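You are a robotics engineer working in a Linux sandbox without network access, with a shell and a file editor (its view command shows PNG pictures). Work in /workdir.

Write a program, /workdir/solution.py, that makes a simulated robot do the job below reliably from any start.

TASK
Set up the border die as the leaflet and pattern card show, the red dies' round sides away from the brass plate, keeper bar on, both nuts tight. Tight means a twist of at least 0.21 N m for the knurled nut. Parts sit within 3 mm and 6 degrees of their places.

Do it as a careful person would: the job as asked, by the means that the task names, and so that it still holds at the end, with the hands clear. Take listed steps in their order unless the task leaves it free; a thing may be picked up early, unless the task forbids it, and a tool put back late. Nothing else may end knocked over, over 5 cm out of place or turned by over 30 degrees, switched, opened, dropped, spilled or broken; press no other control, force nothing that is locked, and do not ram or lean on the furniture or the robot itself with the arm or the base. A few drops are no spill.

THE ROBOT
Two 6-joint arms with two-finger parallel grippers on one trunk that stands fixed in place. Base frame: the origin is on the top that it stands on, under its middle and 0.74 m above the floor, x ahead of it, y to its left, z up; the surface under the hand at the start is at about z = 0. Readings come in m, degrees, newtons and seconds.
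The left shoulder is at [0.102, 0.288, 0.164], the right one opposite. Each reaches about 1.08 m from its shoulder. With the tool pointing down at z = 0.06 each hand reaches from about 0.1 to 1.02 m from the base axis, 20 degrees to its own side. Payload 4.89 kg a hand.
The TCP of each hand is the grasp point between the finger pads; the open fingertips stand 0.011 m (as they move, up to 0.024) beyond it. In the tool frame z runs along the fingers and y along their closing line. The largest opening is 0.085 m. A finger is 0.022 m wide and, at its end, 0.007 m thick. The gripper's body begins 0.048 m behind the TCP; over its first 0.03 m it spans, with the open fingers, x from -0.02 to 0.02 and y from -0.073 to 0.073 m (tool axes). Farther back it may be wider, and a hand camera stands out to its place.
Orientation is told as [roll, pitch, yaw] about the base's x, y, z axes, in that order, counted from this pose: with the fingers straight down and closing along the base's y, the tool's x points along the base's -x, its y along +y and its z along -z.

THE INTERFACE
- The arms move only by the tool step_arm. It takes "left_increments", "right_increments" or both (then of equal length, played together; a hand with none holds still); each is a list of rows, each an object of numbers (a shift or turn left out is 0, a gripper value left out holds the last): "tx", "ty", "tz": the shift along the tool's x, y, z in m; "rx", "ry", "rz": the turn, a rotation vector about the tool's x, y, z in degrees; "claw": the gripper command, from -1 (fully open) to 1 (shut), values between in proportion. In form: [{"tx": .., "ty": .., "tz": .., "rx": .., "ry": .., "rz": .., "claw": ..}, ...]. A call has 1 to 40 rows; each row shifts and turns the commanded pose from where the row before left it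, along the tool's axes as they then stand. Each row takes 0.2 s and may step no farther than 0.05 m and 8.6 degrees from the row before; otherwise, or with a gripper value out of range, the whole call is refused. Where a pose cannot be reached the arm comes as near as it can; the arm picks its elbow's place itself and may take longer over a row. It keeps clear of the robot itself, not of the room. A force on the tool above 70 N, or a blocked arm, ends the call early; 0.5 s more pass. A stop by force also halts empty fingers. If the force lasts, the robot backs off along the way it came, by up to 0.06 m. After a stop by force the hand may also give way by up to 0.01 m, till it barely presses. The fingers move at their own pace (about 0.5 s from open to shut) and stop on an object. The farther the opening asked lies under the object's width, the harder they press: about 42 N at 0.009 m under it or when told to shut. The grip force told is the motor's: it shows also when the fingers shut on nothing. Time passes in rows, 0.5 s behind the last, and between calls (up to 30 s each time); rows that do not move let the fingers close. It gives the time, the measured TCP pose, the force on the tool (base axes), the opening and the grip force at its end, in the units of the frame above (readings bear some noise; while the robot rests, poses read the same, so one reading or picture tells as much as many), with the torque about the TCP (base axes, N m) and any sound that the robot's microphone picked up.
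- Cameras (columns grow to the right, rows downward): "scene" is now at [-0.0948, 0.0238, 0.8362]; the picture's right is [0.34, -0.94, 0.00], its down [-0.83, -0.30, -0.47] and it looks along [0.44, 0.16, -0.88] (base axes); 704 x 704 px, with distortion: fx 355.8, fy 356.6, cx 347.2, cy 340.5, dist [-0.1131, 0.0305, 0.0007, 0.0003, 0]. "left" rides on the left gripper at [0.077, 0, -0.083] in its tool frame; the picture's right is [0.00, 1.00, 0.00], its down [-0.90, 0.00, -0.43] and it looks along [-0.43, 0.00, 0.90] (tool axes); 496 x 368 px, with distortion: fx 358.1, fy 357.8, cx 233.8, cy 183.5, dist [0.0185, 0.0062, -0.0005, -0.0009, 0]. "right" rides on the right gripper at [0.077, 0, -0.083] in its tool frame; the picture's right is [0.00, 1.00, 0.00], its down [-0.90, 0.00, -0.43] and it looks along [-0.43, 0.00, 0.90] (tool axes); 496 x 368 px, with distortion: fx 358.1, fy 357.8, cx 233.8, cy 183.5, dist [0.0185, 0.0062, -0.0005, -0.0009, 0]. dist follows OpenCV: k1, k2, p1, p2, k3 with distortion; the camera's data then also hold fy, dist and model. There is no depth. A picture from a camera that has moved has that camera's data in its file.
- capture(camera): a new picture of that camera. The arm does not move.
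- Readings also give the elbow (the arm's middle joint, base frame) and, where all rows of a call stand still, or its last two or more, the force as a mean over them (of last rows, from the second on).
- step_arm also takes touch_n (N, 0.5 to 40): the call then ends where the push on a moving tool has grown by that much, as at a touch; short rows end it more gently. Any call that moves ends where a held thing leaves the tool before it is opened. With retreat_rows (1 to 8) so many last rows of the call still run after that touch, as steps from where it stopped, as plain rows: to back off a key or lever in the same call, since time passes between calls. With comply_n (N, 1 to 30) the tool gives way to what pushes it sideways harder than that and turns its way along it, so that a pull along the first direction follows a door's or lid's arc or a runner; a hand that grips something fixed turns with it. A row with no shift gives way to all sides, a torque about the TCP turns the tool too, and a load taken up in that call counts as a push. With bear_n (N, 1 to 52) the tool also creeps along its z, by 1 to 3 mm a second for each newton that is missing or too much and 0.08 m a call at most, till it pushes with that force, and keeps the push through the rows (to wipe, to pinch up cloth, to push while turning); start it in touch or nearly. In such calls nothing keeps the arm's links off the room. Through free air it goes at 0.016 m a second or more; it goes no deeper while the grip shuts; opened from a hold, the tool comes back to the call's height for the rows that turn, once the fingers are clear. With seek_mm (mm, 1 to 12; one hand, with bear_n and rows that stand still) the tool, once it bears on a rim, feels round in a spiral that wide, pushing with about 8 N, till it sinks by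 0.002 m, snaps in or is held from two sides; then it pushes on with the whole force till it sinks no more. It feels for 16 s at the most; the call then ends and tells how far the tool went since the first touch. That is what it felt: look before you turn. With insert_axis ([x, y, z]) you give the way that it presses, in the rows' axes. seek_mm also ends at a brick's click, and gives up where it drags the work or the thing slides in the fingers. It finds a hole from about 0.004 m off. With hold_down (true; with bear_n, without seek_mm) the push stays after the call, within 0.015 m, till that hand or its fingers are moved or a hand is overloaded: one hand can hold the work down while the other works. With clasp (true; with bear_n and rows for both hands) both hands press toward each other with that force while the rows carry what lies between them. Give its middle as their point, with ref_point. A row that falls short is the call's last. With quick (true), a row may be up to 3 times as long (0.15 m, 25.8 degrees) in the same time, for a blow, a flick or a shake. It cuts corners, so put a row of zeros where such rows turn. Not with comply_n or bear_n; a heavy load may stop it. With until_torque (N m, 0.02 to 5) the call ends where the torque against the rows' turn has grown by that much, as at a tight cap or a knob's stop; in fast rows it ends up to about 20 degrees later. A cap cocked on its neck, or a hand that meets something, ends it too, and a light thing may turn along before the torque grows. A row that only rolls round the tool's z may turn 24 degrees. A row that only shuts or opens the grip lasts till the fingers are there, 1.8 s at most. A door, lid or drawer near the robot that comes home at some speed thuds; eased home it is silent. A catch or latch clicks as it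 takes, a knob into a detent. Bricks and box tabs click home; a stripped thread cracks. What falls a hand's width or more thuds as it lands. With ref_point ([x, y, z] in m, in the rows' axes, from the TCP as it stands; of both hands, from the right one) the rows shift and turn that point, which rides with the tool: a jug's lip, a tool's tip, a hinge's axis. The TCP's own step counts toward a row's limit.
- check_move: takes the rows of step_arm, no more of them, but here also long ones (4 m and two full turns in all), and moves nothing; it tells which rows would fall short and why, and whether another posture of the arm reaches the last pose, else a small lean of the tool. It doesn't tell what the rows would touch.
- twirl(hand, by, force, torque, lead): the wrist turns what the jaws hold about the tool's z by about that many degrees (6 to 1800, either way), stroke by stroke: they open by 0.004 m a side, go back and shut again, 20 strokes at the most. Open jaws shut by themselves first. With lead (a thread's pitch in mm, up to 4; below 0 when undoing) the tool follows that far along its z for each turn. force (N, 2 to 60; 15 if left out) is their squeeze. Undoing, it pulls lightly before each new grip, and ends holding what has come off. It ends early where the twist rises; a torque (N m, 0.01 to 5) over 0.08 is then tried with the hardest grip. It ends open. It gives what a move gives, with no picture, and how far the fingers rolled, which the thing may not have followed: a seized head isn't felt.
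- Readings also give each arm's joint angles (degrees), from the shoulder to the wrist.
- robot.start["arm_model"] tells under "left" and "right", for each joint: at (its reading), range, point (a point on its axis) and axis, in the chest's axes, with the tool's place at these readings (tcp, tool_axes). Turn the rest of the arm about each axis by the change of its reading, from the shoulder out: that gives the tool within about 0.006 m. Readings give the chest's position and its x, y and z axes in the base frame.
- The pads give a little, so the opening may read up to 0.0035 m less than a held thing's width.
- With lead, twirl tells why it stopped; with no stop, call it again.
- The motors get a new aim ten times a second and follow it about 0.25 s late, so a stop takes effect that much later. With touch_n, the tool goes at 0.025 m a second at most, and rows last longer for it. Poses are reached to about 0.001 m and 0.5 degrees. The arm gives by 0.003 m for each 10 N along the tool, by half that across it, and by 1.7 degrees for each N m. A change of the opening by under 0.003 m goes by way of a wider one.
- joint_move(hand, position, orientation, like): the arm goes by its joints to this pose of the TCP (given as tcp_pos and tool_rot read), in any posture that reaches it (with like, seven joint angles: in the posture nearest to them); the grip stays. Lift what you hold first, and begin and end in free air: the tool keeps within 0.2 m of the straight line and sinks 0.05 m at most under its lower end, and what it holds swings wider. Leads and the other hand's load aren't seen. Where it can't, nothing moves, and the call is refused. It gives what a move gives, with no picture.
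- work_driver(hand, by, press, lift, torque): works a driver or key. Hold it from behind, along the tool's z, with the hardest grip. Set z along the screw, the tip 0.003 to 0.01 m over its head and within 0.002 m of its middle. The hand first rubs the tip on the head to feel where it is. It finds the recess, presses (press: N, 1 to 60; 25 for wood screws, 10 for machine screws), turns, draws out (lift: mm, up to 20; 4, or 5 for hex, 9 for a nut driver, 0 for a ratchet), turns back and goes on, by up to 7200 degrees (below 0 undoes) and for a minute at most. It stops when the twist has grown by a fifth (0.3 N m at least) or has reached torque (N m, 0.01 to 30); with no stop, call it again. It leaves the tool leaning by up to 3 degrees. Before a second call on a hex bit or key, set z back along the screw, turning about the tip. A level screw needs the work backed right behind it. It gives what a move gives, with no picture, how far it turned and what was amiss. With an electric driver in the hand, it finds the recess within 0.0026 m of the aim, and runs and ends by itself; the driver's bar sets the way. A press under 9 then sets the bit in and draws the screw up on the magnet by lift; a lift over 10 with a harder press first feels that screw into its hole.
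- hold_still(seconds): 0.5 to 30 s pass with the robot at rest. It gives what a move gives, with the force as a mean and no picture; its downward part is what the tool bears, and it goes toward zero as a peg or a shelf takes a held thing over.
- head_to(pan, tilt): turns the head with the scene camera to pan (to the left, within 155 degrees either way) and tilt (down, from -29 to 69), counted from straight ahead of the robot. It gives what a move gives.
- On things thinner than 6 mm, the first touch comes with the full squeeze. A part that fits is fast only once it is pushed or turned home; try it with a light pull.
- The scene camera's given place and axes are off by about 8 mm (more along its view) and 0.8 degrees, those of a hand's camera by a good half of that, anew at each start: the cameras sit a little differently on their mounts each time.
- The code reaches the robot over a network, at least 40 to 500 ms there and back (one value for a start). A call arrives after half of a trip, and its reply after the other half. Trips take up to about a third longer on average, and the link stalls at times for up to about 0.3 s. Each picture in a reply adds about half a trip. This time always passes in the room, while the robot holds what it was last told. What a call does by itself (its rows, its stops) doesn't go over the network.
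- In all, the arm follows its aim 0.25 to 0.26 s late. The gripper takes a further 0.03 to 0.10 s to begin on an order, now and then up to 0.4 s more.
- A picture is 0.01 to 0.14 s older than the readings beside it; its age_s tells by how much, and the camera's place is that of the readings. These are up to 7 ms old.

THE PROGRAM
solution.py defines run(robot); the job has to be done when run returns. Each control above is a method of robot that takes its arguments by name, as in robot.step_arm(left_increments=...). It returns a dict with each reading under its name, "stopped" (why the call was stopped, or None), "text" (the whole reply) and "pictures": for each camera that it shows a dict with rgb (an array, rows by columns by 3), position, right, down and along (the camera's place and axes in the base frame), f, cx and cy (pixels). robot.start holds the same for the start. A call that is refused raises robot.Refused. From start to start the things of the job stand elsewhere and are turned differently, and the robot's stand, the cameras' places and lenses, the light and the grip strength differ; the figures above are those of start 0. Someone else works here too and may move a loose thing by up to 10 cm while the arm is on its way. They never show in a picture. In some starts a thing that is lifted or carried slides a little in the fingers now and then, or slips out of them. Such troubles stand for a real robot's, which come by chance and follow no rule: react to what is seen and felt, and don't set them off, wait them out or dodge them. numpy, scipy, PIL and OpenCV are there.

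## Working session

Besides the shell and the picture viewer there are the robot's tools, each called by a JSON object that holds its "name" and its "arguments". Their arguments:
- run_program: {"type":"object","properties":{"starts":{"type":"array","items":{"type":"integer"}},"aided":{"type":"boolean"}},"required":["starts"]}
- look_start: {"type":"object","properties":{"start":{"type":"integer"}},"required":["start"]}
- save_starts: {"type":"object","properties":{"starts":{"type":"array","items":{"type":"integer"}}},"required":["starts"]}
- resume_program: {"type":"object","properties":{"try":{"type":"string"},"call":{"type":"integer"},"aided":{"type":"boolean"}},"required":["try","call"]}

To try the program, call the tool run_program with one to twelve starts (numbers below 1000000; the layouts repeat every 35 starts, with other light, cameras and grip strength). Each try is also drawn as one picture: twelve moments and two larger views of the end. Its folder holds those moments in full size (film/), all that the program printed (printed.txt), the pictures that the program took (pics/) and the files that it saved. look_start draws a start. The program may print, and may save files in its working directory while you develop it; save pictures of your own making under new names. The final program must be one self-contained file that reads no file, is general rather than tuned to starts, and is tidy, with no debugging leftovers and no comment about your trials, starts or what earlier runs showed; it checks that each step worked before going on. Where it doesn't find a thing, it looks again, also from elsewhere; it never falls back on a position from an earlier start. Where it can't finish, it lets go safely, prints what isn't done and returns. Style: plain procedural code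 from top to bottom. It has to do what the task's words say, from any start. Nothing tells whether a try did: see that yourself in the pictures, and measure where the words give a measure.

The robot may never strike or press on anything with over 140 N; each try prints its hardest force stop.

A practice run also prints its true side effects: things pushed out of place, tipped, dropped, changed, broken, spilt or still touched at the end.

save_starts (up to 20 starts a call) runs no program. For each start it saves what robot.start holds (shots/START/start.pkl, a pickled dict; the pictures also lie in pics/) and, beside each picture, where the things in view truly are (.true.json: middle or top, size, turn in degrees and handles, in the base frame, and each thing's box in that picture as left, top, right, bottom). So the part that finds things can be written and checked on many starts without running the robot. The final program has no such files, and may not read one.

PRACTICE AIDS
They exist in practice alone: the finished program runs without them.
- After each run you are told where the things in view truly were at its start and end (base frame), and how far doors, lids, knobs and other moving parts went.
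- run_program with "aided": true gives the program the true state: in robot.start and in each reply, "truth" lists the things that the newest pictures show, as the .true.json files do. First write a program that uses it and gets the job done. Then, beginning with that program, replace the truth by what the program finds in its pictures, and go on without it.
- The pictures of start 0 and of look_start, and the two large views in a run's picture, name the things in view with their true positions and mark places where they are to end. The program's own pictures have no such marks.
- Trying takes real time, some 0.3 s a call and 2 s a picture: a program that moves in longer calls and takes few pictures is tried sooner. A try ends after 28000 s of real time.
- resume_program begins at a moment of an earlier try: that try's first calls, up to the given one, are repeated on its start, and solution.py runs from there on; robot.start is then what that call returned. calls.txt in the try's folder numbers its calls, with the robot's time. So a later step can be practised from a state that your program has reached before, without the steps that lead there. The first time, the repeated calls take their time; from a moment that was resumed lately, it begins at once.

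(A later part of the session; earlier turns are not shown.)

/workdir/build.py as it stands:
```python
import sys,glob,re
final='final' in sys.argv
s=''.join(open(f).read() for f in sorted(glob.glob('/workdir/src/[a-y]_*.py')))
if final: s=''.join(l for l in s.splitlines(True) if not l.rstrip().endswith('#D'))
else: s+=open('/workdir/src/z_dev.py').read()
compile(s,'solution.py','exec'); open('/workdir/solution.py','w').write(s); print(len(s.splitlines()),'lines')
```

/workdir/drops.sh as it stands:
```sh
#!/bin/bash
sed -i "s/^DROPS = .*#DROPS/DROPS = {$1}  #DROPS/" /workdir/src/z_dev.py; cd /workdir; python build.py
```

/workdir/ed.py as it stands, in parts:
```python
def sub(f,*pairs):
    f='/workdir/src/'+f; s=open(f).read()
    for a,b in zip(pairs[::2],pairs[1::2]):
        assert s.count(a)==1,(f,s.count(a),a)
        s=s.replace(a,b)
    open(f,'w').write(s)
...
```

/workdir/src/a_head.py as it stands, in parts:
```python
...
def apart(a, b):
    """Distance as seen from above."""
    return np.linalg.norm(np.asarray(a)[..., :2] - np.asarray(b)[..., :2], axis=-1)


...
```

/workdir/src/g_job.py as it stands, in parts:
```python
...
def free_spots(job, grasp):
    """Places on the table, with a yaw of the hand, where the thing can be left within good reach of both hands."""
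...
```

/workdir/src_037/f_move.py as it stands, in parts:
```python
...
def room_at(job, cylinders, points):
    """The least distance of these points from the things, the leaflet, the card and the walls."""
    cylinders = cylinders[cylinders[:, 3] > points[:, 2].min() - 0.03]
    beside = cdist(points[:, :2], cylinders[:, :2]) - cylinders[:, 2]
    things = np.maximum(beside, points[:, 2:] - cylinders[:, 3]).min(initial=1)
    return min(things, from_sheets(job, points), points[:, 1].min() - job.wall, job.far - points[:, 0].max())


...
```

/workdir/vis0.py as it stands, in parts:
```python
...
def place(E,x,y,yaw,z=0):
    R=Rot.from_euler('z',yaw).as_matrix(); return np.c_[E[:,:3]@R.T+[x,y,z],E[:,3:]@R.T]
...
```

```bash
cd /workdir && sed -n 381,745p src/g_job.py
```

```text
    hand, thing = grasp.hand, grasp.thing
    set_opening(job, hand, grasp.opening)
    if (settle(job, hand, backed(grasp.pose, 0.03 if thing.kind in PATTERN else 0.018))
            and move(job, hand, grasp.pose, step=0.005, touch_n=8)):
        settle(job, hand, grasp.pose)
    pose = pose_of(job, hand)
    if np.linalg.norm((pose - grasp.pose)[:3]) < 0.004:
        width = set_opening(job, hand, 0)
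        grasp.offset = (thing.place - pose[:3]) @ tool_axes(*pose[3:]) * [1, 0, 1]
        grasp.turn = round((grasp.pose[3] - yaw_of(thing)) / 90) * 90
        grasp.direct &= abs(width - {"keeper": KEEPER_WIDTH, "nut": NUT_WIDTH}.get(thing.kind, HEAD_WIDTH)) < 0.003
        print("  took", job.now[hand + "_grip_width"], job.now[hand + "_finger_force"], grasp.offset.round(4), job.now[hand + "_ft_force"])  #D
    if not holds(job, grasp.hand):
        job.failures.append((thing.kind, head_of(thing)))
        return False
    forget(job, new_thing(thing.kind, head_of(thing)), 0.025)
    job.keeper = None if thing.kind == "keeper" else job.keeper
    return (move(job, hand, raised(pose, 0.01), step=0.01) and move(job, hand, raised(backed(pose, BACK_OFF), 0.003))
            and holds(job, grasp.hand))


# ---------------------------------------------------------------- putting down

def pose_to_put(grasp, place, yaw):
    """The hand's pose at which the held thing stands upright at a place."""
    return np.r_[place - tool_axes(yaw, grasp.upright) @ grasp.offset, yaw, grasp.upright]


def load_points(job, grasp):
    """Points on the gripper and on the underside of what it holds, in the tool frame."""
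    length, width = (KEEPER_LENGTH, KEEPER_WIDTH) if grasp.thing.kind == "keeper" else (0.026, 0.026)
    under = np.array([(x, y, 0) for x in np.linspace(-length / 2, length / 2, int(length / 0.02) + 1)
                      for y in (-width / 2, width / 2)])
    gripper = gripper_points(job.now[grasp.hand + "_grip_width"])
    return np.vstack([gripper, grasp.offset + under @ tool_axes(0, grasp.upright)])


def carry(job, grasp, targets):
    """Carries the thing over the first of the targets (place, hand's yaw) that is in reach; gives that target."""
    points, cylinders = load_points(job, grasp), obstacles(job, grasp.hand)
    for place, yaw in targets:
        pose = pose_to_put(grasp, place, yaw)
        over = raised(pose, max(CARRY_HEIGHT - pose[2], STUD_TOP + 0.016 - place[2]))
        route = (room_for(job, grasp.hand, over, points, cylinders) > 0.002
                 and find_route(job, grasp.hand, over, points, cylinders, [pose]))
        if route:
            return (place, yaw) if drive(job, grasp.hand, route, rest=2) and holds(job, grasp.hand) else None
    return None


def check_hold(job, grasp):
    """Looks how the thing sits between the fingers now, and notes it if it has slid, or the keeper bar has swung."""
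    view, pose = look(job, grasp.hand), pose_of(job, grasp.hand)
    axes, kind = tool_axes(*pose[3:]), grasp.thing.kind
    pinch = pose[:3] + axes @ [0, 0, min(grasp.offset[2], FINGERTIP) - 0.008]

    def swung(lean):
        place = pinch + tool_axes(pose[3], pose[4] + lean) @ (grasp.offset + (pose[:3] - pinch) @ axes)
        return new_thing(kind, place, turned(pose[3], pose[4] - grasp.upright + lean) @ turned(-grasp.turn))

    leans, play_x = (range(-24, 25), 0.006) if kind == "keeper" else ([0], 0.0016)
    shifts = shift_grid(play_x * axes[:, 0], 0.009 * axes[:, 2], 0.0008) + 0.007 * axes[:, 2]
    still, slid = (refine([view], guess, (0.0005, 0.0003, 0.002, 0, 0.03 * (kind == "keeper"), 0.01), axes)
                   for guess in (swung(0), best_match(view, [swung(lean) for lean in leans], shifts)))
    found = slid if slid.support > 1.25 * still.support else still
    offset = (found.place - pose[:3]) @ axes * [1, 0, 1]
    upright = pose[4] - lean_of(found, pose[3])
    print("  hold", ((offset - grasp.offset) * 1000).round(1), round(upright - grasp.upright, 1), "q", round(still.quality, 2), round(slid.quality, 2), still.support, slid.support, job.now[grasp.hand + "_grip_width"])  #D
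    dev_view(job, view, found)  #D
    dev_hold(job, swung(0), axes)  #D
    if found.quality > 0.4 and abs(upright - grasp.upright) > 2:
        print("  slid and swung", ((offset - grasp.offset) * 1000).round(1), round(upright - grasp.upright, 1))  #D
        grasp.offset, grasp.upright = offset, upright
    elif found.quality > 0.4 and offset[2] - grasp.offset[2] > 0.004:
        print("  slid", ((offset - grasp.offset) * 1000).round(1))  #D
        grasp.offset[2] = offset[2]


def height_over(job, grasp, place):
    """How high the held thing is over a place."""
    pose = pose_of(job, grasp.hand)
    return (pose[:3] + tool_axes(*pose[3:]) @ grasp.offset - place)[2]


def lower(job, grasp, place, yaw, entry, touch, beyond=0.003):
    """Lowers the thing to its place, from the entry's height on till it touches; tells how high it stays."""
    hand, pose = grasp.hand, pose_to_put(grasp, place, yaw)
    lined_up = move(job, hand, raised(pose, pose_of(job, hand)[2] - pose[2]))
    if lined_up and settle(job, hand, raised(pose, entry + 0.005)):
        move(job, hand, raised(pose, -beyond), step=0.003, touch_n=touch)
    print("  lowered", round(height_over(job, grasp, place) * 1000, 1), ((pose_of(job, grasp.hand) - pose) * [1000, 1000, 1000, 1, 1]).round(1), bool(job.now["stopped"]), job.now[grasp.hand + "_ft_force"])  #D
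    return height_over(job, grasp, place)


def feel_in(job, grasp, place, push, spiral):
    """Feels round for the seat while pushing down; tells how high the thing stays."""
    down = -UP @ tool_axes(0, grasp.upright)
    play(job, grasp.hand, [{}] * 3, bear_n=push, seek_mm=spiral, insert_axis=down.tolist())
    print("  felt", round(height_over(job, grasp, place) * 1000, 1), (job.now["stopped"] or "")[28:90])  #D
    return height_over(job, grasp, place)


def free_spots(job, grasp):
    """Places on the table, with a yaw of the hand, where the thing can be left within good reach of both hands."""
    cylinders, points = obstacles(job, grasp.hand), gripper_points(grasp.opening)
    here, spots, targets = pose_of(job, grasp.hand), [], []
    relay = grasp.thing.axes[2, 2] < 0.5 and grasp.upright == grasp.pose[4]

    def suits(pose):
        return (abs(wrap(pose[3] - arm_shape(grasp.hand, pose).plane)) < 155
                and all(room_for(job, grasp.hand, backed(pose, by), points, cylinders) > 0.008 for by in (0, BACK_OFF)))

    def later_poses(place, yaw):
        if relay:
            return [pad_pose(place, bearing(grasp.thing.axes[:, 2]) + yaw - grasp.pose[3], 50)]
        return [pad_pose(place, yaw, tilt) for tilt in (50, -40) if grasp.upside_down]

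    for x in np.arange(0.12, 0.56, 0.02):
        for y in np.arange(-0.3, 0.31, 0.02):
            place = np.array([x, y, 0])
            if (all(0.3 < apart(place, BASE[hand]) < 0.78 for hand in HANDS) and apart(place, POLE) > 0.16
                    and from_sheets(job, place) > 0.06):
                wanted = 0.08 if grasp.thing.astray or grasp.upside_down or relay else 0.055
                spots.append((apart(place, here) + 10 * max(0, wanted - room_at(job, cylinders, place[None])), place))
    for _, place in sorted(spots, key=lambda spot: spot[0])[:80]:
        if all(apart(place, listed) > 0.045 for listed, _ in targets):
            poses = [unwound(grasp.hand, pose_to_put(grasp, place, here[3] + turn)) for turn in range(0, 360, 30)]
            poses = [pose for pose in poses if all(map(suits, [pose] + later_poses(place, pose[3])))]
            targets += [(place, pose[3]) for pose in sorted(poses, key=lambda pose: abs(pose[3] - here[3]))[:4:2]]
    return targets[:20]


def touch_down(job, hand):
    """Lowers what a hand holds straight down, till it touches."""
    move(job, hand, raised(pose_of(job, hand), -0.3), step=0.01, touch_n=4)


def release(job, hand):
    """Opens the fingers a little and lifts the hand straight up."""
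    set_opening(job, hand, job.now[hand + "_grip_width"] + 0.012)
    move(job, hand, raised(pose_of(job, hand), BACK_OFF))


def turn_over(job, grasp, place, yaw):
    """Turns over the nut that the hand has just put down: a quarter turn onto its rim, a new grip, and another."""
    hand = grasp.hand
    for side, middle in ((-1, NUT_TOP / 2), (1, NUT_WIDTH / 2)):
        before, after = (np.r_[place + middle * UP - tool_axes(yaw, tilt) @ [0.005 * side, 0, FINGERTIP], yaw, tilt]
                         for tilt in (50, -40))
        set_opening(job, hand, 0.042)
        if not (drive(job, hand, [raised(pose_of(job, hand), 0.04), raised(before, 0.04)])
                and settle(job, hand, before)):
            return
        set_opening(job, hand, 0)
        print("  turn over", job.now[hand + "_grip_width"], dev_turn(job, hand))  #D
        if not (drive(job, hand, [raised(before, 0.03), raised(after, 0.03)]) and holds(job, hand)):
            return
        touch_down(job, hand)
        print("  turned", ((pose_of(job, hand) - after) * [1000, 1000, 1000, 1, 1]).round(1), dev_turn(job, hand))  #D


def set_aside(job, grasp):
    """Stands the held thing on a free spot, from where it can be taken straight from above, or else puts it back."""
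    thing = grasp.thing
    spots = free_spots(job, grasp) if thing.kind != "keeper" else []
    target = carry(job, grasp, spots + [(thing.place * [1, 1, 0], grasp.pose[3])] * (not thing.astray))
    if target:
        lower(job, grasp, *target, 0.012, 4, beyond=0.04)
        if grasp.upside_down:
            turn_over(job, grasp, *target)
    elif holds(job, grasp.hand):
        touch_down(job, grasp.hand)
    if not (target and holds(job, grasp.hand)):
        return look_below(job, grasp)
    release(job, grasp.hand)
    job.focus = target[0]
    job.failures = [(kind, place) for kind, place in job.failures if apart(place, job.focus) > 0.06]
    if thing.kind == "keeper":
        job.keeper = thing
    else:
        job.things.append(new_thing(thing.kind, target[0]))


def look_below(job, grasp):
    """After a miss or a slip: opens the hand, draws it back and looks where the thing is now."""
    job.focus = pose_of(job, grasp.hand)[:3]
    job.dropped.add(grasp.thing.kind)
    let_go(job, grasp)
    look_round(job, grasp.hand)


# ---------------------------------------------------------------- seating the parts

def seat_die(job, grasp, place, yaw):
    """Lowers a die into its pocket; tells whether it went down."""
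    height = lower(job, grasp, place, yaw, HOLDER_TOP - POCKET_FLOOR, 12)
    for _ in range(2):
        if height > 0.003 and holds(job, grasp.hand):
            height = feel_in(job, grasp, place, 10, 4)
    return height < 0.006


def seat_keeper(job, grasp, place, yaw):
    """Lowers the keeper bar over the studs and the dies; tells whether it went down."""
    height = lower(job, grasp, place, yaw, STUD_TOP - BOSS_TOP, 8)
    for _ in range(3):
        if height > 0.002 and holds(job, grasp.hand):
            height = feel_in(job, grasp, place, 10, 3)
    return height < 0.003


def reach_round_nut(job, grasp, place, height):
    """Opens the fingers and sets them anew round a nut that is on its stud, that far over its seat."""
    hand = grasp.hand
    set_opening(job, hand, 0.038)
    grasp.offset = np.array([0, 0, FINGERTIP + 0.002])
    pose = pose_to_put(grasp, place + height * UP, arm_shape(hand, pose_of(job, hand)).plane + 60)
    drive(job, hand, [np.r_[pose_of(job, hand)[:3], pose[3:]]])
    settle(job, hand, pose)


def tighten(job, grasp):
    """Turns the nut on in small steps with the hardest grip; gives the greatest twist that the wrist measured.

    The wrist's readings are noisy, so the twist counts as the mean of the last four.
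    """
    hand, twists, greatest = grasp.hand, [0, 0, 0], 0
    zero = np.mean([job.robot.hold_still(seconds=0.5)[hand + "_moment"][2] for _ in range(8)])
    set_opening(job, hand, 0)
    while len(twists) < 58 and greatest < TWIST_AIM and play(job, hand, [{"rz": 2}]) and holds(job, hand):
        twists.append(job.now[hand + "_moment"][2] - zero)
        greatest = max(greatest, np.mean(twists[-4:]))
    print("  tighten", round(zero, 3), round(greatest, 3), "steps", len(twists) - 3, np.round(twists[-6:], 2), job.now[hand + "_finger_force"], job.now[hand + "_grip_width"], dev_nuts(job, hand))  #D
    return greatest


def seat_nut(job, grasp, place, yaw):
    """Puts the nut on its stud, runs it down and tightens it. If it binds on the way, it is turned back first.

    A nut that slides right down without meeting the thread is upside down.
    """
    height = lower(job, grasp, place, yaw, STUD_TOP - BOSS_TOP - KEEPER_TOP, 5)
    if holds(job, grasp.hand):
        height = feel_in(job, grasp, place, 8, 3)
    grasp.upside_down = height < 0.002
    if grasp.upside_down or height > 0.017 or not holds(job, grasp.hand):
        return False
    reach_round_nut(job, grasp, place, NUT_TRAVEL)
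    for _ in range(12):
        job.now = job.robot.twirl(hand=grasp.hand, by=720, force=25, lead=THREAD_MM, torque=0.2)
        height = height_over(job, grasp, place)
        print("  twirl", round(height * 1000, 1), job.now["stopped"], job.now["fingers rolled"], job.now[grasp.hand + "_tool_rot"], dev_nuts(job, grasp.hand))  #D
        if job.now["stopped"] and height > 0.004:
            job.now = job.robot.twirl(hand=grasp.hand, by=-180, force=25, lead=-THREAD_MM)
        elif job.now["stopped"] or height < -0.001:
            reach_round_nut(job, grasp, place, 0)
            if tighten(job, grasp) > TWIST_NEEDED + TWIST_MARGIN:
                return True
    let_go(job, grasp)
    raise RuntimeError("a nut did not get tight")


def shows_seated(job, grasp, place):
    """Looks whether the part is on its seat; takes a red die out again if it faces the wrong way."""
    kind, pose = grasp.thing.kind, pose_of(job, grasp.hand)
    let_go(job, grasp)
    if kind == "nut":
        return True
    view, seated = look(job, grasp.hand), new_thing(kind, place, job.holder.axes)
    if kind == "keeper":
        found = measure_bar(view, seated, place[2])
        dev_view(job, view, found)  #D
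        print("  shows", (found.place - place).round(4), round(found.quality, 2))  #D
        return found.quality > 0.3 and apart(found.place, place) < 0.004
    top = point_of(seated, 0, 0, DIE_TOP) + shift_grid([0.005, 0, 0], [0, 0.005, 0], 0.001)
    print("  shows", round(share(view, kind, top), 2))  #D
    if share(view, kind, top) < 0.2:
        return False
    grasp.thing, grasp.pose = turn_to_arc(view, seated) if kind == "red" else seated, pose
    if grasp.thing.axes[:, 1] @ job.holder.axes[:, 1] > 0.9:
        return True
    take(job, grasp)
    return False


# ---------------------------------------------------------------- the job

def install(job, grasp, seat, put_in):
    """Carries the held part to its seat and puts it in, with a second go if it catches; tells whether it is in."""
    place = point_of(job.holder, *seat)
    for _ in range(2):
        here = pose_of(job, grasp.hand)[3]
        yaws = sorted(seat_yaws(job, grasp.thing.kind, grasp.turn),
                      key=lambda yaw: abs(unwound(grasp.hand, np.r_[place, yaw, 0])[3] - here))
        target = holds(job, grasp.hand) and carry(job, grasp, [(place, yaw) for yaw in yaws])
        if not target:
            break
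        check_hold(job, grasp)
        if put_in(job, grasp, *target):
            return shows_seated(job, grasp, place)
    print("  recover", job.now["stopped"], job.now[grasp.hand + "_grip_width"])  #D
    return False


def fit_part(job, name, kind, seat, put_in):
    """Finds a part of this kind and puts it to its seat, which is given in the holder's frame."""
    print("==", name, job.now["time"])  #D
    job.focus, tries = job.holder.place, 2
    for _ in range(20):
        while tries <= 8 and not known(job, kind, tries):
            search(job, kind, tries)
            tries += 2 * (not known(job, kind, tries))
        if not known(job, kind, tries):
            raise RuntimeError(f"no {name} was found that a hand could take")
        thing = known(job, kind, tries)[0]
        if kind == "keeper" and kind in job.dropped:
            grasp = approach_fallen_keeper(job, thing, seat)
        elif thing.astray or kind in job.dropped and failures(job, thing) % 2:
            grasp = approach_astray(job, thing, seat)
        else:
            grasp = approach(job, thing, seat)
        if grasp is None:
            continue
        if take(job, grasp) and grasp.direct and install(job, grasp, seat, put_in):
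            job.seated.append(new_thing(kind, point_of(job.holder, *seat), job.holder.axes))
            job.done.append(name)
            return
        if holds(job, grasp.hand):
            set_aside(job, grasp)
        else:
            look_below(job, grasp)
    raise RuntimeError(f"the {name} could not be put in")


def run(robot):
    """Does the job step by step, and leaves both hands empty and clear of it."""
    unknown = SimpleNamespace(place=np.array([0.3, 0, 0]), axes=turned(-90), size=(3, 1, SHEETS[0][2]))
    job = SimpleNamespace(robot=robot, now=robot.start, done=[], seated=[], things=[], keeper=None, dropped=set(),
                          failures=[], bad_views=[], focus=None,
                          holder=new_thing("holder", [2, 0, 0]), holder_by_hand={}, wall=-0.56, far=0.8,
                          sheets=[unknown], wood_colour={}, parked=dict.fromkeys(HANDS, False),
                          mount={camera: np.zeros(6) for camera in HANDS + ("scene",)}, camera_offset={})
    steps = [(f"{PATTERN[i]} die for pocket {i + 1}", PATTERN[i], ((i - 4) * PITCH, 0, POCKET_FLOOR), seat_die)
             for i in POCKET_ORDER]
    steps.append(("keeper bar", "keeper", (0, 0, BOSS_TOP), seat_keeper))
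    steps += [(name, "nut", (x, 0, BOSS_TOP + KEEPER_TOP), seat_nut)
              for name, x in (("first nut", -STUD_X), ("second nut", STUD_X))]
    try:
        get_ready(job)
        for step in steps:
            fit_part(job, *step)
    except Exception as trouble:
        import traceback; traceback.print_exc(file=__import__("sys").stdout)  #D
        print(f"Stopped: {trouble}. Not done:", ", ".join(step[0] for step in steps if step[0] not in job.done))
    for hand in HANDS:
        if holds(job, hand):
            touch_down(job, hand)
            release(job, hand)
        if not job.parked[hand]:
            park(job, hand)
```

```bash
cd /workdir && for s in 74 82; do echo "#### $s"; ls runs/037_start$s/j*.pkl | tr '\n' ' '; echo; grep -n "==\|DROP\|Stopped\|search\|felt" runs/037_start$s/dev.txt | cut -c1-150 | head -50; done; cat resume.py | cut -c1-220
```

```text
#### 74
runs/037_start74/j00.pkl runs/037_start74/j01.pkl runs/037_start74/j02.pkl runs/037_start74/j03.pkl runs/037_start74/j04.pkl 
19:== green die for pocket 5 69.2
31:== blue die for pocket 4 118.2
49:  DROP die [ 0.011  0.014  0.    -5.275  0.   ] [([0.309, 0.056, 0.038], -132.0, 90)]
79:== blue die for pocket 6 296.7
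91:== yellow die for pocket 2 335.3
102:  DROP die [ 0.003  0.015  0.    15.904  0.   ] [([0.314, 0.122, 0.04], 93.0, 86), ([0.152, 0.162, 0.025], 60.0, 0)]
118:  DROP die [-0.018  0.002  0.    19.358  0.   ] [([0.309, 0.122, 0.038], 10.0, 90), ([0.311, 0.083, 0.053], 115.0, 0)]
136:== yellow die for pocket 8 483.4
137:search yellow
169:search yellow
197:search yellow
228:search yellow
268:Stopped: the yellow die for pocket 8 could not be put in. Not done: yellow die for pocket 8, red die for pocket 3, red die for pocket 7, red die f
#### 82
runs/037_start82/j00.pkl runs/037_start82/j01.pkl runs/037_start82/j02.pkl runs/037_start82/j03.pkl runs/037_start82/j04.pkl runs/037_start82/j05.pkl runs/037_start82/j06.pkl 
19:== green die for pocket 5 78.8
35:== blue die for pocket 4 137.6
51:== blue die for pocket 6 183.0
62:  DROP die [-0.019 -0.03   0.    18.729  0.   ] [([0.306, -0.055, 0.053], -161.0, 0), ([0.325, 0.027, 0.035], -90.0, 0)]
84:== yellow die for pocket 2 313.0
99:  felt -1.1 : it sank and bears again, or is held from two sides; the comm
101:== yellow die for pocket 8 358.1
102:search yellow
130:== red die for pocket 3 448.3
149:== red die for pocket 7 490.9
162:  DROP die [-0.023  0.035  0.    -4.875  0.   ] [([0.325, 0.054, 0.035], -90.0, 0), ([0.315, -0.062, 0.037], 135.0, 95)]
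180:  DROP die [ 0.001 -0.04   0.    22.396  0.   ] [([0.325, 0.054, 0.035], -90.0, 0), ([0.325, -0.119, 0.039], -90.0, 64), ([0.315, -0.062, 0.037], 
216:  felt 38.4 
217:  felt 38.4 
222:  felt 38.4 
223:  felt 38.4 
237:  felt 38.5 
238:  felt 38.6 
243:  felt 38.6 
244:  felt 38.6 
258:  felt 39.6 
259:  felt 38.6 
264:  felt 38.5 
265:  felt 38.5 
279:  felt 38.6 
280:  felt 38.6 
285:  felt 38.2 
286:  felt 38.1 
300:  felt 38.7 
301:  felt 38.5 
306:  felt 38.5 
307:  felt 38.6 
321:  felt 38.9 
322:  felt 38.6 
327:  felt 38.7 
328:  felt 38.8 
342:  felt 40.5 
343:  felt 40.0 
348:  felt 39.5 
349:  felt 39.8 
363:  felt 38.1 
364:  felt 37.9 
369:  felt 38.0 
370:  felt 38.1 
384:  felt 37.9 
385:  felt 37.7 
390:  felt 37.7 
391:  felt 38.0 
405:  felt 38.5 
406:  felt 38.4 
# resume.py RUN STEPNO [last step name]: builds a dev solution that goes on from that step; prints the call
import sys,pickle,base64,re,os
os.system('python /workdir/build.py >/dev/null')
b=open('/workdir/runs/%s/j%02d.pkl'%(sys.argv[1],int(sys.argv[2])),'rb').read()
s=open('/workdir/solution.py').read()
s=s.replace('RESUME = None','RESUME = %r'%base64.b64encode(b).decode())
if len(sys.argv)>3: s=s.replace('LAST_STEP = None','LAST_STEP = %r'%sys.argv[3])
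open('/workdir/solution.py','w').write(s); print('call',pickle.loads(b)[0])
```

```bash
cd /workdir && ./drops.sh "" >/dev/null; python resume.py 037_start74 4 "yellow die for pocket 8"; sed -n 1,112p src/z_dev.py | cut -c1-170 | grep -n -i "drop\|seed" 
```

```text
call 380
13:                         clear=np.packbits(view.clear > 0), holder=job.holder, seated=job.seated, dropped=job.dropped, wall=job.wall, sheets=job.sheets, far=job.far,
94:# deliberate drops, to practise the recovery
95:DROPS = {}  #DROPS
103:        DEV.rng = np.random.default_rng(int(abs(job.robot.start["left_tcp_pos"][0]) * 1e4) + DROPS.get("seed", 0)); DEV.drops = {}
105:    chance, most = DROPS.get(kind, (0, 0))
106:    if target and target[0][2] > 0.005 and DEV.drops.get(kind, 0) < most and DEV.rng.random() < chance:
107:        DEV.drops[kind] = DEV.drops.get(kind, 0) + 1
```

{"name": "resume_program", "arguments": {"try": "037_start74", "call": 380, "aided": true}}

```text
start 74: the program ran to its end; ended at 1233 s after 1092 calls; force stops 0; side effects: none; picture: runs/039_start74/film.png
truly, at the start (base frame, m): yellow dot die middle [0.284, -0.231, 0.025], turned 31.0 degrees; red scale die middle [0.44, -0.105, 0.025], turned -173.0 degrees; blue ring die middle [0.106, 0.207, 0.025], turned -50.0 degrees; green star die middle [0.239, 0.229, 0.025], turned -114.0 degrees; blue ring die middle [0.459, -0.284, 0.025], turned -89.0 degrees; red scale die middle [0.278, -0.107, 0.025], turned 71.0 degrees; yellow dot die middle [0.152, 0.162, 0.025], turned 60.0 degrees; red scale die middle [0.327, -0.424, 0.025], turned -1.0 degrees; keeper bar middle [0.224, -0.043, 0.005], turned -93.0 degrees; knurled nut middle [0.42, 0.286, 0.007], turned -90.0 degrees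; knurled nut middle [0.436, -0.04, 0.007], turned 59.0 degrees; die leaflet middle [0.631, 0.033, 0.133], turned -88.0 degrees; white line die middle [0.32, -0.32, 0.025], turned -96.0 degrees
truly, at the end (base frame, m): red scale die middle [0.188, 0.344, 0.025], turned 158.0 degrees; yellow dot die middle [0.138, 0.119, 0.01], turned 59.0 degrees; red scale die middle [0.44, -0.105, 0.025], turned -173.0 degrees; blue ring die middle [0.325, 0.027, 0.035], turned -90.0 degrees; green star die middle [0.325, 0.0, 0.035], turned -180.0 degrees; blue ring die middle [0.325, -0.027, 0.035], turned 0.0 degrees; red scale die middle [0.278, -0.107, 0.025], turned 71.0 degrees; yellow dot die middle [0.325, 0.081, 0.035], turned 180.0 degrees; red scale die middle [0.327, -0.424, 0.025], turned -1.0 degrees; keeper bar middle [0.224, -0.043, 0.005], turned -93.0 degrees; knurled nut middle [0.42, 0.286, 0.007], turned -90.0 degrees; knurled nut middle [0.436, -0.04, 0.007], turned 59.0 degrees
calls 1092 cpu 76 ['Stopped: the yellow die for pocket 8 could not be put in. Not done: yellow die for pocket ']
```

```bash
cd /workdir && cut -c1-170 runs/039_start74/dev.txt | head -90; wc -l runs/039_start74/dev.txt
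```

```text
== yellow die for pocket 8 483.4
   astray [0.308  0.1342 0.044 ] 97 1.64 gap 0.0004
  draw [   0.305    0.134    0.068 -149.7      0.1  ] [-1. -0. -0.]
  drew [   0.27     0.134    0.054 -149.7      0.2  ] [-0.5, 1.0, 0.4] None
   keeper 0.3 [ 0.224 -0.043  0.   ] -94.5
   astray [0.2817 0.1199 0.016 ] 86 1.63 gap 0.0001
  plan yellow left [  0.282   0.12    0.029 356.283   0.   ] 14.72 False True
   keeper 0.29 [ 0.22  -0.043  0.   ] -94.5
search yellow
   keeper 0.78 [ 0.225 -0.047  0.   ] -91.5
   keeper 0.78 [ 0.225 -0.047  0.   ] -91.5
   keeper 0.08 [-0.039  0.781  0.   ] -27.0
   keeper 0.0 [-0.212  0.252  0.   ] -10.5
   keeper 0.06 [-0.153  0.247  0.   ] -120.0
   keeper 0.59 [ 0.223 -0.045  0.   ] -93.0
   keeper 0.42 [ 0.223 -0.045  0.   ] -93.0
   keeper 0.02 [0.627 0.099 0.   ] -58.5
   keeper 0.01 [0.242 0.859 0.   ] -108.0
   keeper 0.07 [-0.069  0.778  0.   ] -24.0
   keeper 0.0 [0.405 0.751 0.   ] -10.5
   keeper 0.05 [0.648 0.113 0.   ] -48.0
   keeper 0.35 [0.233 0.064 0.   ] -94.5
   keeper 0.01 [-0.053 -0.192  0.   ] -37.5
   keeper 0.01 [-0.208 -0.164  0.   ] -18.0
   keeper 0.07 [-0.151 -0.257  0.   ] -60.0
   keeper 0.83 [ 0.223 -0.041  0.   ] -93.0
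   keeper 0.44 [ 0.223 -0.045  0.   ] -93.0
   keeper 0.04 [ 0.688 -0.357  0.   ] -27.0
   keeper 0.0 [ 0.688 -0.268  0.   ] -132.0
   keeper 0.0 [ 0.3   -0.864  0.   ] -88.5
   keeper 0.03 [ 0.738 -0.444  0.   ] -130.5
   keeper 0.04 [ 0.662 -0.058  0.   ] -135.0
   keeper 0.35 [ 0.224 -0.043  0.   ] -94.5
  plan yellow left [  0.278   0.11    0.052 180.     45.   ] 4.48 False True
   stand/lie [(-1.1, 0.25, 0.52), (38.3, 0.74, 0.94)]
   measured yellow [0.2786 0.0829 0.0098] 136.4 up 0.0 q 0.74
   vs truth #116 [-0.4 -0.2 -0.2] yaw -38.6 tilt 90
  plan yellow left [  0.272   0.109   0.026 175.392   0.   ] 8.55 False True
   stand/lie [(-10.9, 0.13, 0.0), (-3.8, 0.22, 0.0)]
   stand/lie [(-3.6, 0.19, 0.33), (36.8, 0.6, 0.61)]
   measured yellow [0.2784 0.0833 0.0099] 136.1 up 0.0 q 0.6
   vs truth #119 [-0.5  0.2 -0.1] yaw -38.9 tilt 90
  plan yellow left [  0.272   0.109   0.026 175.121   0.   ] 8.59 False True
  took 0.05 24.5 [0.0096 0.     0.0153] [-0.2, 0.6, -0.3]
  lowered 10.0 [-0.1 -0.4 10.1  0.  -0.3] True [0.1, -0.4, -0.9]
  plan yellow left [  0.14    0.12    0.051 240.      0.   ] 0.19 True True
   stand/lie [(-1.2, 0.2, 0.51), (28.6, 0.57, 0.87)]
   measured yellow [0.161  0.1059 0.0099] 160.9 up 0.0 q 0.57
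   vs truth #146 [ 0.3 -0.  -0.1] yaw 15.9 tilt 90
  plan yellow left [  0.137   0.122   0.026 145.801  50.   ] 2.14 False False
  plan yellow left [  0.14    0.12    0.027 325.801 -40.   ] 2.34 False False
  plan yellow left [  0.14    0.12    0.026 235.801   0.   ] 6.7 False True
   stand/lie [(-11.4, 0.14, 0.0), (-9.9, 0.19, 0.0)]
   stand/lie [(-1.6, 0.29, 0.48), (29.4, 0.52, 0.89)]
   measured yellow [0.1611 0.106  0.0099] 161.7 up 0.0 q 0.52
   vs truth #163 [ 0.2 -0.2 -0.1] yaw 16.7 tilt 90
  plan yellow left [  0.137   0.122   0.026 146.543  50.   ] 2.12 False False
  plan yellow left [  0.14    0.12    0.027 326.543 -40.   ] 2.35 False False
  plan yellow left [  0.14    0.12    0.026 236.543   0.   ] 6.69 False True
  took 0.0502 24.7 [0.0002 0.     0.0158] [-0.6, 1.2, 0.2]
  lowered 9.8 [ 0.4  0.3  9.8 -0.2  0.1] True [0.0, 0.6, 2.4]
  plan yellow left [  0.14    0.12    0.051 240.      0.   ] 0.19 True True
   stand/lie [(-1.5, 0.19, 0.53), (27.7, 0.73, 0.87)]
   measured yellow [0.1618 0.1059 0.0099] 161.0 up 0.0 q 0.73
   vs truth #201 [ 1.1 -0.1 -0.1] yaw 15.0 tilt 90
  plan yellow left [  0.138   0.122   0.026 145.877  50.   ] 2.14 False False
  plan yellow left [  0.141   0.12    0.027 325.877 -40.   ] 2.34 False False
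  plan yellow left [  0.141   0.12    0.026 235.877   0.   ] 6.7 False True
   stand/lie [(-10.9, 0.13, 0.0), (-9.2, 0.21, 0.0)]
   stand/lie [(-2.7, 0.27, 0.47), (29.6, 0.65, 0.93)]
   measured yellow [0.1614 0.1065 0.0098] 161.5 up 0.0 q 0.65
   vs truth #218 [ 0.6  0.4 -0.2] yaw 15.5 tilt 90
  plan yellow left [  0.137   0.123   0.026 146.349  50.   ] 2.12 False False
  plan yellow left [  0.141   0.12    0.027 326.349 -40.   ] 2.35 False False
  plan yellow left [  0.141   0.12    0.026 236.349   0.   ] 6.69 False True
  took 0.0503 24.6 [-0.0003  0.      0.0156] [-0.1, -0.8, -0.9]
  lowered 9.8 [0.1 0.3 9.8 0.  0.1] True [0.4, -0.6, -0.4]
  plan yellow left [  0.14    0.12    0.051 240.      0.   ] 0.19 True True
   stand/lie [(-1.5, 0.2, 0.55), (28.3, 0.63, 0.89)]
   measured yellow [0.1609 0.106  0.0098] 160.8 up 0.0 q 0.63
   vs truth #258 [ 0.3  0.1 -0.2] yaw 15.8 tilt 90
  plan yellow left [  0.137   0.122   0.026 145.697  50.   ] 2.14 False False
  plan yellow left [  0.14    0.12    0.027 325.697 -40.   ] 2.33 False False
  plan yellow left [  0.14    0.12    0.026 235.697   0.   ] 6.7 False True
   stand/lie [(-11.0, 0.22, 0.0), (-9.9, 0.19, 0.0)]
   stand/lie [(-4.8, 0.26, 0.44), (29.3, 0.65, 0.85)]
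   measured yellow [0.1612 0.1055 0.0099] 160.8 up 0.0 q 0.65
   vs truth #275 [ 0.6 -0.4 -0.1] yaw 15.8 tilt 90
  plan yellow left [  0.137   0.122   0.026 145.613  50.   ] 2.13 False False
  plan yellow left [  0.141   0.12    0.027 325.613 -40.   ] 2.35 False False
328 runs/039_start74/dev.txt
```

View /workdir/runs/039_start74/film.png

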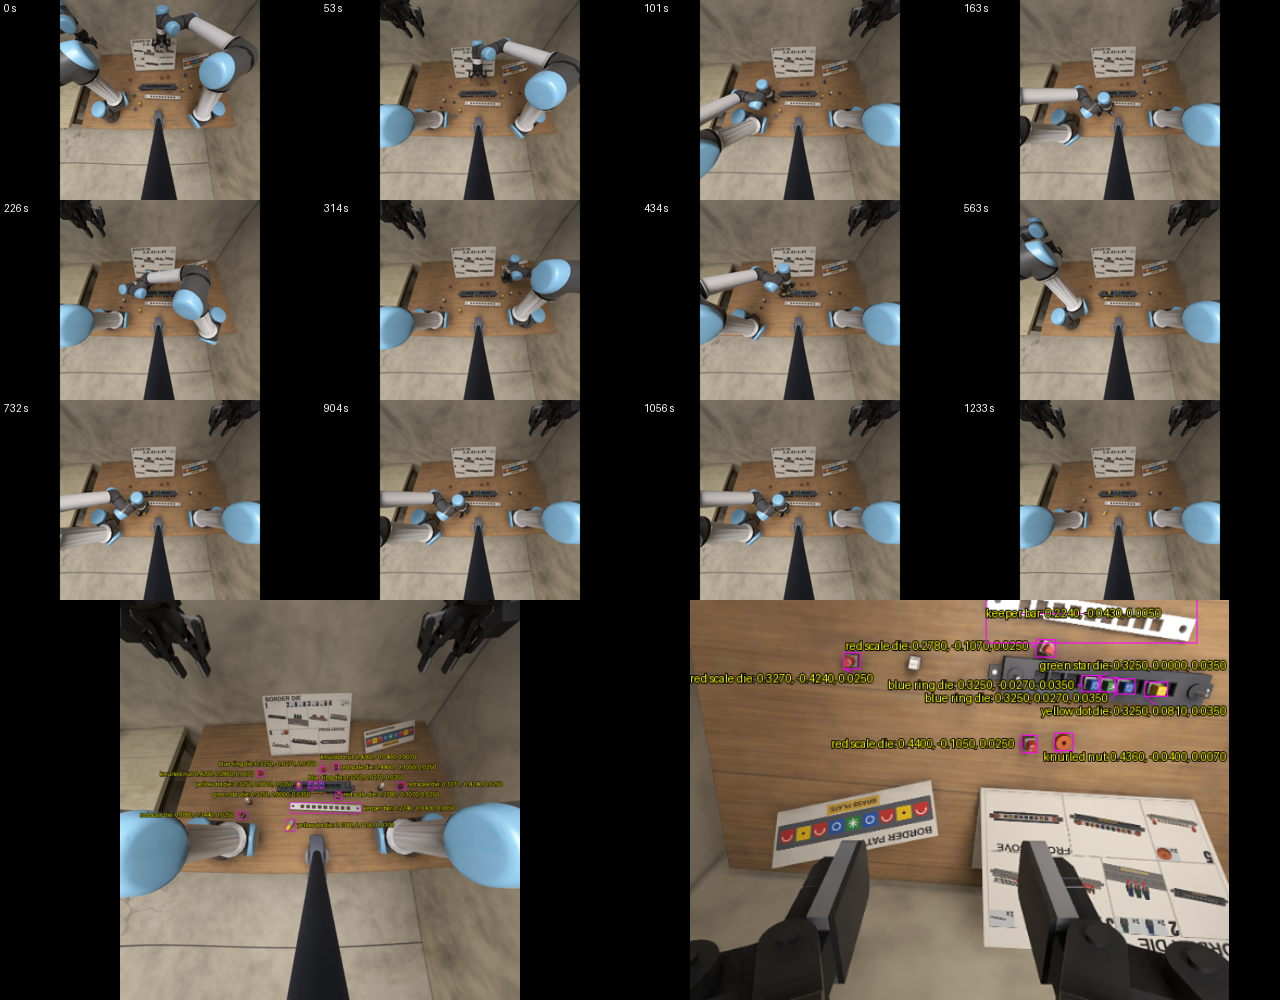

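```bash
cd /workdir && cat ed.py && python - <<'E'
from ed import sub
sub('src/g_job.py',
'''                spots.append((apart(place, here) + 10 * max(0, wanted - room_at(job, cylinders, place[None])), place))
''',
'''                cramped = max(0, wanted - room_at(job, cylinders, place[None]))
                poor = sum(apart(place, spot) < 0.07 for spot in job.poor_spots)
                spots.append((apart(place, here) + 10 * cramped + 0.3 * poor, place))
''',
'''    thing = grasp.thing
    spots = free_spots(job, grasp) if thing.kind != "keeper" else []
''',
'''    thing = grasp.thing
    if not grasp.direct and apart(thing.place, job.focus) < 0.04:
        job.poor_spots.append(job.focus)
    spots = free_spots(job, grasp) if thing.kind != "keeper" else []
''',
'''failures=[], bad_views=[], focus=None,''', '''failures=[], bad_views=[], poor_spots=[], focus=None,''')
E
grep -n "poor" src/g_job.py; sed -n 125,147p src/z_dev.py | cut -c1-160
```

```text
def sub(f,*pairs):
    f='/workdir/src/'+f; s=open(f).read()
    for a,b in zip(pairs[::2],pairs[1::2]):
        assert s.count(a)==1,(f,s.count(a),a)
        s=s.replace(a,b)
    open(f,'w').write(s)
def fn(f,name,new):
    import re
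    f='/workdir/src/'+f; s=open(f).read()
    m=re.search(r'^def '+name+r'\(.*?(?=^\S(?<![ )\]])|\Z)',s[:],re.S|re.M) if False else None
    a=s.index('def '+name+'('); m=re.search(r'\n\n\n(?=\S)|\n*\Z',s[a:]); b=a+m.start()
    s=s[:a]+new.strip('\n')+s[b:] if new else s[:a]+s[a+m.end():]
    open(f,'w').write(s)
# state dumps, to resume from the start of a step
RESUME = None  #RESUME
_fit_part, _get_ready = fit_part, get_ready


def fit_part(job, name, *rest):
    if name in job.done:
        return
    if not RESUME:
        pickle.dump((DEV.n, {k: v for k, v in vars(job).items() if k not in ("robot", "now")}), open("j%02d.pkl" % len(job.done), "wb"))
    _fit_part(job, name, *rest)
    if RESUME and name == LAST_STEP:
        raise RuntimeError("enough")


LAST_STEP = None  #LAST


def get_ready(job):
    if not RESUME:
        return _get_ready(job)
    import base64
    vars(job).update(pickle.loads(base64.b64decode(RESUME))[1])Traceback (most recent call last):
  File "<stdin>", line 2, in <module>
  File "/workdir/ed.py", line 2, in sub
    f='/workdir/src/'+f; s=open(f).read()
                           ~~~~^^^
FileNotFoundError: [Errno 2] No such file or directory: '/workdir/src/src/g_job.py'
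```

```bash
cd /workdir && python - <<'E'
from ed import sub
sub('g_job.py',
'''                spots.append((apart(place, here) + 10 * max(0, wanted - room_at(job, cylinders, place[None])), place))
''',
'''                cramped = max(0, wanted - room_at(job, cylinders, place[None]))
                poor = sum(apart(place, spot) < 0.07 for spot in job.poor_spots)
                spots.append((apart(place, here) + 10 * cramped + 0.3 * poor, place))
''',
'''    thing = grasp.thing
    spots = free_spots(job, grasp) if thing.kind != "keeper" else []
''',
'''    thing = grasp.thing
    if not grasp.direct and apart(thing.place, job.focus) < 0.04:
        job.poor_spots.append(job.focus)
    spots = free_spots(job, grasp) if thing.kind != "keeper" else []
''',
'''failures=[], bad_views=[], focus=None,''', '''failures=[], bad_views=[], poor_spots=[], focus=None,''')
E
grep -n "poor" src/g_job.py;  python resume.py 037_start74 4 "yellow die for pocket 8"; cat src/d_find.py | sed -n 60,178p
```

```text
505:                poor = sum(apart(place, spot) < 0.07 for spot in job.poor_spots)
506:                spots.append((apart(place, here) + 10 * cramped + 0.3 * poor, place))
548:        job.poor_spots.append(job.focus)
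723:                          failures=[], bad_views=[], poor_spots=[], focus=None,
call 380
    holder = over_bar(job.holder, points, HOLDER_LENGTH + 0.06, HOLDER_WIDTH + 0.03)
    metal = np.where(holder, sample(view.masks["white"], pixels) * fallen,
                     sample(~view.masks["wood"] & (view.clear > 0) & (view.light > -0.35), pixels))
    metal = cv2.morphologyEx(metal, cv2.MORPH_CLOSE, disc(5))
    wood = np.maximum(sample(view.masks["wood"], pixels), holder) * (1 - metal)
    score, place, yaw = find_bar(metal, wood, KEEPER_LENGTH, KEEPER_WIDTH)
    print("   keeper", round(score, 2), place.round(3), yaw)  #D
    return new_thing("keeper", place, turned(yaw)) if score > (0.08 if fallen else 0.25) else None


def patches(view, mask, height, least, most):
    """The patches of a mask whose area is within these bounds at this height: (point, its pixel, all pixels)."""
    eye, axes = camera_of(view)
    count, labels, stats, middles = cv2.connectedComponentsWithStats(mask)
    for label in range(1, count):
        left, top, wide, high, area = stats[label]
        if area < 8 or min(left, top, mask.shape[1] - left - wide, mask.shape[0] - top - high) < 1:
            continue
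        point = point_at_height(view, middles[label], height)
        across = np.cross(point - eye, axes[:, 0])
        spans = np.array([across, np.cross(point - eye, across)])
        spans *= 1e-3 / np.linalg.norm(spans, axis=1)[:, None]
        pixel_area = 1e-6 / max(abs(np.linalg.det(project(view, point + spans) - project(view, point))), 1e-9)
        if least < area * pixel_area < most and max(wide, high) * np.sqrt(pixel_area) < 0.055:
            yield point, middles[label], np.argwhere(labels == label)[:, ::-1]


def shining_nuts(view):
    """Nuts whose tops mirror the lamp and so lose their colour: a dark bore in a bright disc."""
    for point, pixel, _ in patches(view, view.masks["bore"].astype(np.uint8), NUT_TOP, 20e-6, 110e-6):
        top, around = (project(view, ring(point, radius)) for radius in (0.0095, 0.02))
        disc_light, bore_light = sample(view.light, top), sample(view.light, [pixel])[0]
        if disc_light.min() > max(bore_light + 0.3, np.median(sample(view.light, around))):
            yield point, pixel, np.repeat(top, 3, axis=0)


def find_blobs(view, kind):
    """Patches of this kind's colour and size, as things that stand on the table; each has its pixels."""
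    mask = view.masks[kind].astype(np.uint8)
    if view.camera != "scene":
        cv2.drawContours(mask, cv2.findContours(mask, cv2.RETR_EXTERNAL, cv2.CHAIN_APPROX_SIMPLE)[0], -1, 1, cv2.FILLED)
        mask = cv2.morphologyEx(cv2.morphologyEx(mask, cv2.MORPH_OPEN, disc(3)), cv2.MORPH_CLOSE, disc(5))
    if kind == "nut":
        found = [*shining_nuts(view), *patches(view, mask, 0.009, 250e-6, 1300e-6)]
    else:
        found = patches(view, mask, HEAD_MIDDLE, 110e-6, 900e-6)
    blobs = []
    for point, pixel, pixels in found:
        if all(apart(point, blob.place) > 0.012 for blob in blobs):
            blobs.append(new_thing(kind, point * [1, 1, 0]))
            blobs[-1].pixel, blobs[-1].pixels = pixel, pixels
    return blobs


def note_walls(job, view):
    """The arms are kept within the right and the far edge of the table, as walls may stand behind them."""
    wood = cv2.morphologyEx((from_above(view, "wood", 0) > 0.5).astype(np.uint8), cv2.MORPH_OPEN, disc(7))
    _, labels, stats, _ = cv2.connectedComponentsWithStats(wood)
    table = np.isin(labels, 1 + np.flatnonzero(stats[1:, cv2.CC_STAT_AREA] * CELL ** 2 > 0.02))
    job.wall = min(MAP_CORNER[1] + CELL * np.argmax(table.sum(axis=0) * CELL > 0.1), -0.54) - 0.02
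    job.far = MAP_CORNER[0] + CELL * (MAP_SHAPE[0] - np.argmax(table.sum(axis=1)[::-1] * CELL > 0.1))


def from_sheets(job, points):
    """The least distance of these points from the leaflet and the card; below zero within or under one."""
    distances = []
    for sheet in job.sheets:
        along, back, up = ((np.atleast_2d(points) - sheet.place) @ sheet.axes).T
        length, depth, top = sheet.size
        distances.append(np.max([abs(along) - length / 2 - 0.005, 0.9 * (SHEET_LEAN * up - back), back - depth,
                                 up - top], axis=0))
    return np.min(distances)


def is_fixture(job, view, blob):
    """Whether a blob is a part that is already seated, the brass plate, the keeper's shine, a print or the robot."""
    for part in job.seated:
        middle = part.place + (0.009 if part.kind == "nut" else HEAD_MIDDLE + 0.004) * UP
        if part.kind == blob.kind and apart(point_at_height(view, blob.pixel, middle[2]), middle) < 0.015:
            return True
    plate = new_thing("plate", point_of(job.holder, 0, -HOLDER_WIDTH / 2), job.holder.axes)
    on_plate = over_bar(plate, point_at_height(view, blob.pixel, HOLDER_TOP / 2), 0.1, 0.014)
    on_keeper = job.keeper and over_bar(job.keeper, blob.place, KEEPER_LENGTH + 0.03, KEEPER_WIDTH + 0.02)
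    return (blob.kind in ("yellow", "nut") and on_plate or blob.kind == "white" and on_keeper
            or from_sheets(job, np.linspace(camera_of(view)[0], blob.place, 200)) < -0.004
            or blob.place[0] > job.far or blob.place[1] < job.wall or apart(blob.place, POLE) < 0.05
            or min(apart(blob.place, BASE[hand]) for hand in HANDS) < 0.085)


def loose_blobs(job, view, kind):
    """The loose parts of a kind in a picture. One that has fallen onto the holder is marked as astray."""
    found, margin = [], 0.01 * (kind in job.dropped)
    for blob in find_blobs(view, kind):
        blob.astray = over_bar(job.holder, blob.place, HOLDER_LENGTH + 2 * margin, HOLDER_WIDTH + margin)
        possible = kind in job.dropped if blob.astray else share(view, "wood", ring(blob.place, 0.027)) > 0.25
        if possible and not is_fixture(job, view, blob):
            found.append(blob)
    return found


def forget(job, thing, within):
    """Strikes the things of this kind that are that close to it from the list."""
    job.things = [each for each in job.things if each.kind != thing.kind or apart(each.place, thing.place) > within]


def note_things(job, view):
    """Brings the list of loose dies and nuts up to date with a picture."""
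    job.things = [thing for thing in job.things if share(view, "wood", ring(thing.place + 0.008 * UP, 0.011)) < 0.95]
    for kind in ("red", "yellow", "blue", "green", "white", "nut"):
        for new in loose_blobs(job, view, kind):
            near = [old.kind for old in job.things if apart(old.place, new.place) < 0.035]
            if kind == "white" and job.dropped.intersection(near):
                continue  # the steel shank of a lying die
            if view.camera != "scene":
                forget(job, new, 0.022)
            if not any(old.kind == kind and apart(old.place, new.place) <= 0.022 for old in job.things):
                job.things.append(new)
```

{"name": "resume_program", "arguments": {"try": "037_start74", "call": 380, "aided": true}}

```text
start 74: the program ran to its end; ended at 650 s after 145 calls; force stops 0; side effects: none; picture: runs/040_start74/film.png
truly, at the start (base frame, m): yellow dot die middle [0.284, -0.231, 0.025], turned 31.0 degrees; red scale die middle [0.44, -0.105, 0.025], turned -173.0 degrees; blue ring die middle [0.106, 0.207, 0.025], turned -50.0 degrees; green star die middle [0.239, 0.229, 0.025], turned -114.0 degrees; blue ring die middle [0.459, -0.284, 0.025], turned -89.0 degrees; red scale die middle [0.278, -0.107, 0.025], turned 71.0 degrees; yellow dot die middle [0.152, 0.162, 0.025], turned 60.0 degrees; red scale die middle [0.327, -0.424, 0.025], turned -1.0 degrees; keeper bar middle [0.224, -0.043, 0.005], turned -93.0 degrees; knurled nut middle [0.42, 0.286, 0.007], turned -90.0 degrees; knurled nut middle [0.436, -0.04, 0.007], turned 59.0 degrees; die leaflet middle [0.631, 0.033, 0.133], turned -88.0 degrees; white line die middle [0.32, -0.32, 0.025], turned -96.0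 degrees
truly, at the end (base frame, m): red scale die middle [0.188, 0.344, 0.025], turned 158.0 degrees; yellow dot die middle [0.325, -0.081, 0.035], turned 0.0 degrees; red scale die middle [0.44, -0.105, 0.025], turned -173.0 degrees; blue ring die middle [0.325, 0.027, 0.035], turned -90.0 degrees; green star die middle [0.325, 0.0, 0.035], turned -180.0 degrees; blue ring die middle [0.325, -0.027, 0.035], turned 0.0 degrees; red scale die middle [0.278, -0.107, 0.025], turned 71.0 degrees; yellow dot die middle [0.325, 0.081, 0.035], turned 180.0 degrees; red scale die middle [0.327, -0.424, 0.025], turned -1.0 degrees; keeper bar middle [0.224, -0.043, 0.005], turned -93.0 degrees; knurled nut middle [0.42, 0.286, 0.007], turned -90.0 degrees; knurled nut middle [0.436, -0.04, 0.007], turned 59.0 degrees
calls 145 cpu 12 ['Stopped: enough. Not done: red die for pocket 3, red die for pocket 7, red die for pocket ']
```

```bash
cd /workdir && ./drops.sh "" >/dev/null; python build.py final; awk 'length>120' solution.py | wc -l; wc -l solution.py; grep -c "#D\|dev_" solution.py; python -m pyflakes solution.py 2>&1 | head; cp solution.py final_041.py; rm -rf src_041; cp -r src src_041
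```

```text
1633 lines
0
1633 solution.py
0
python3.13: No module named pyflakes
```

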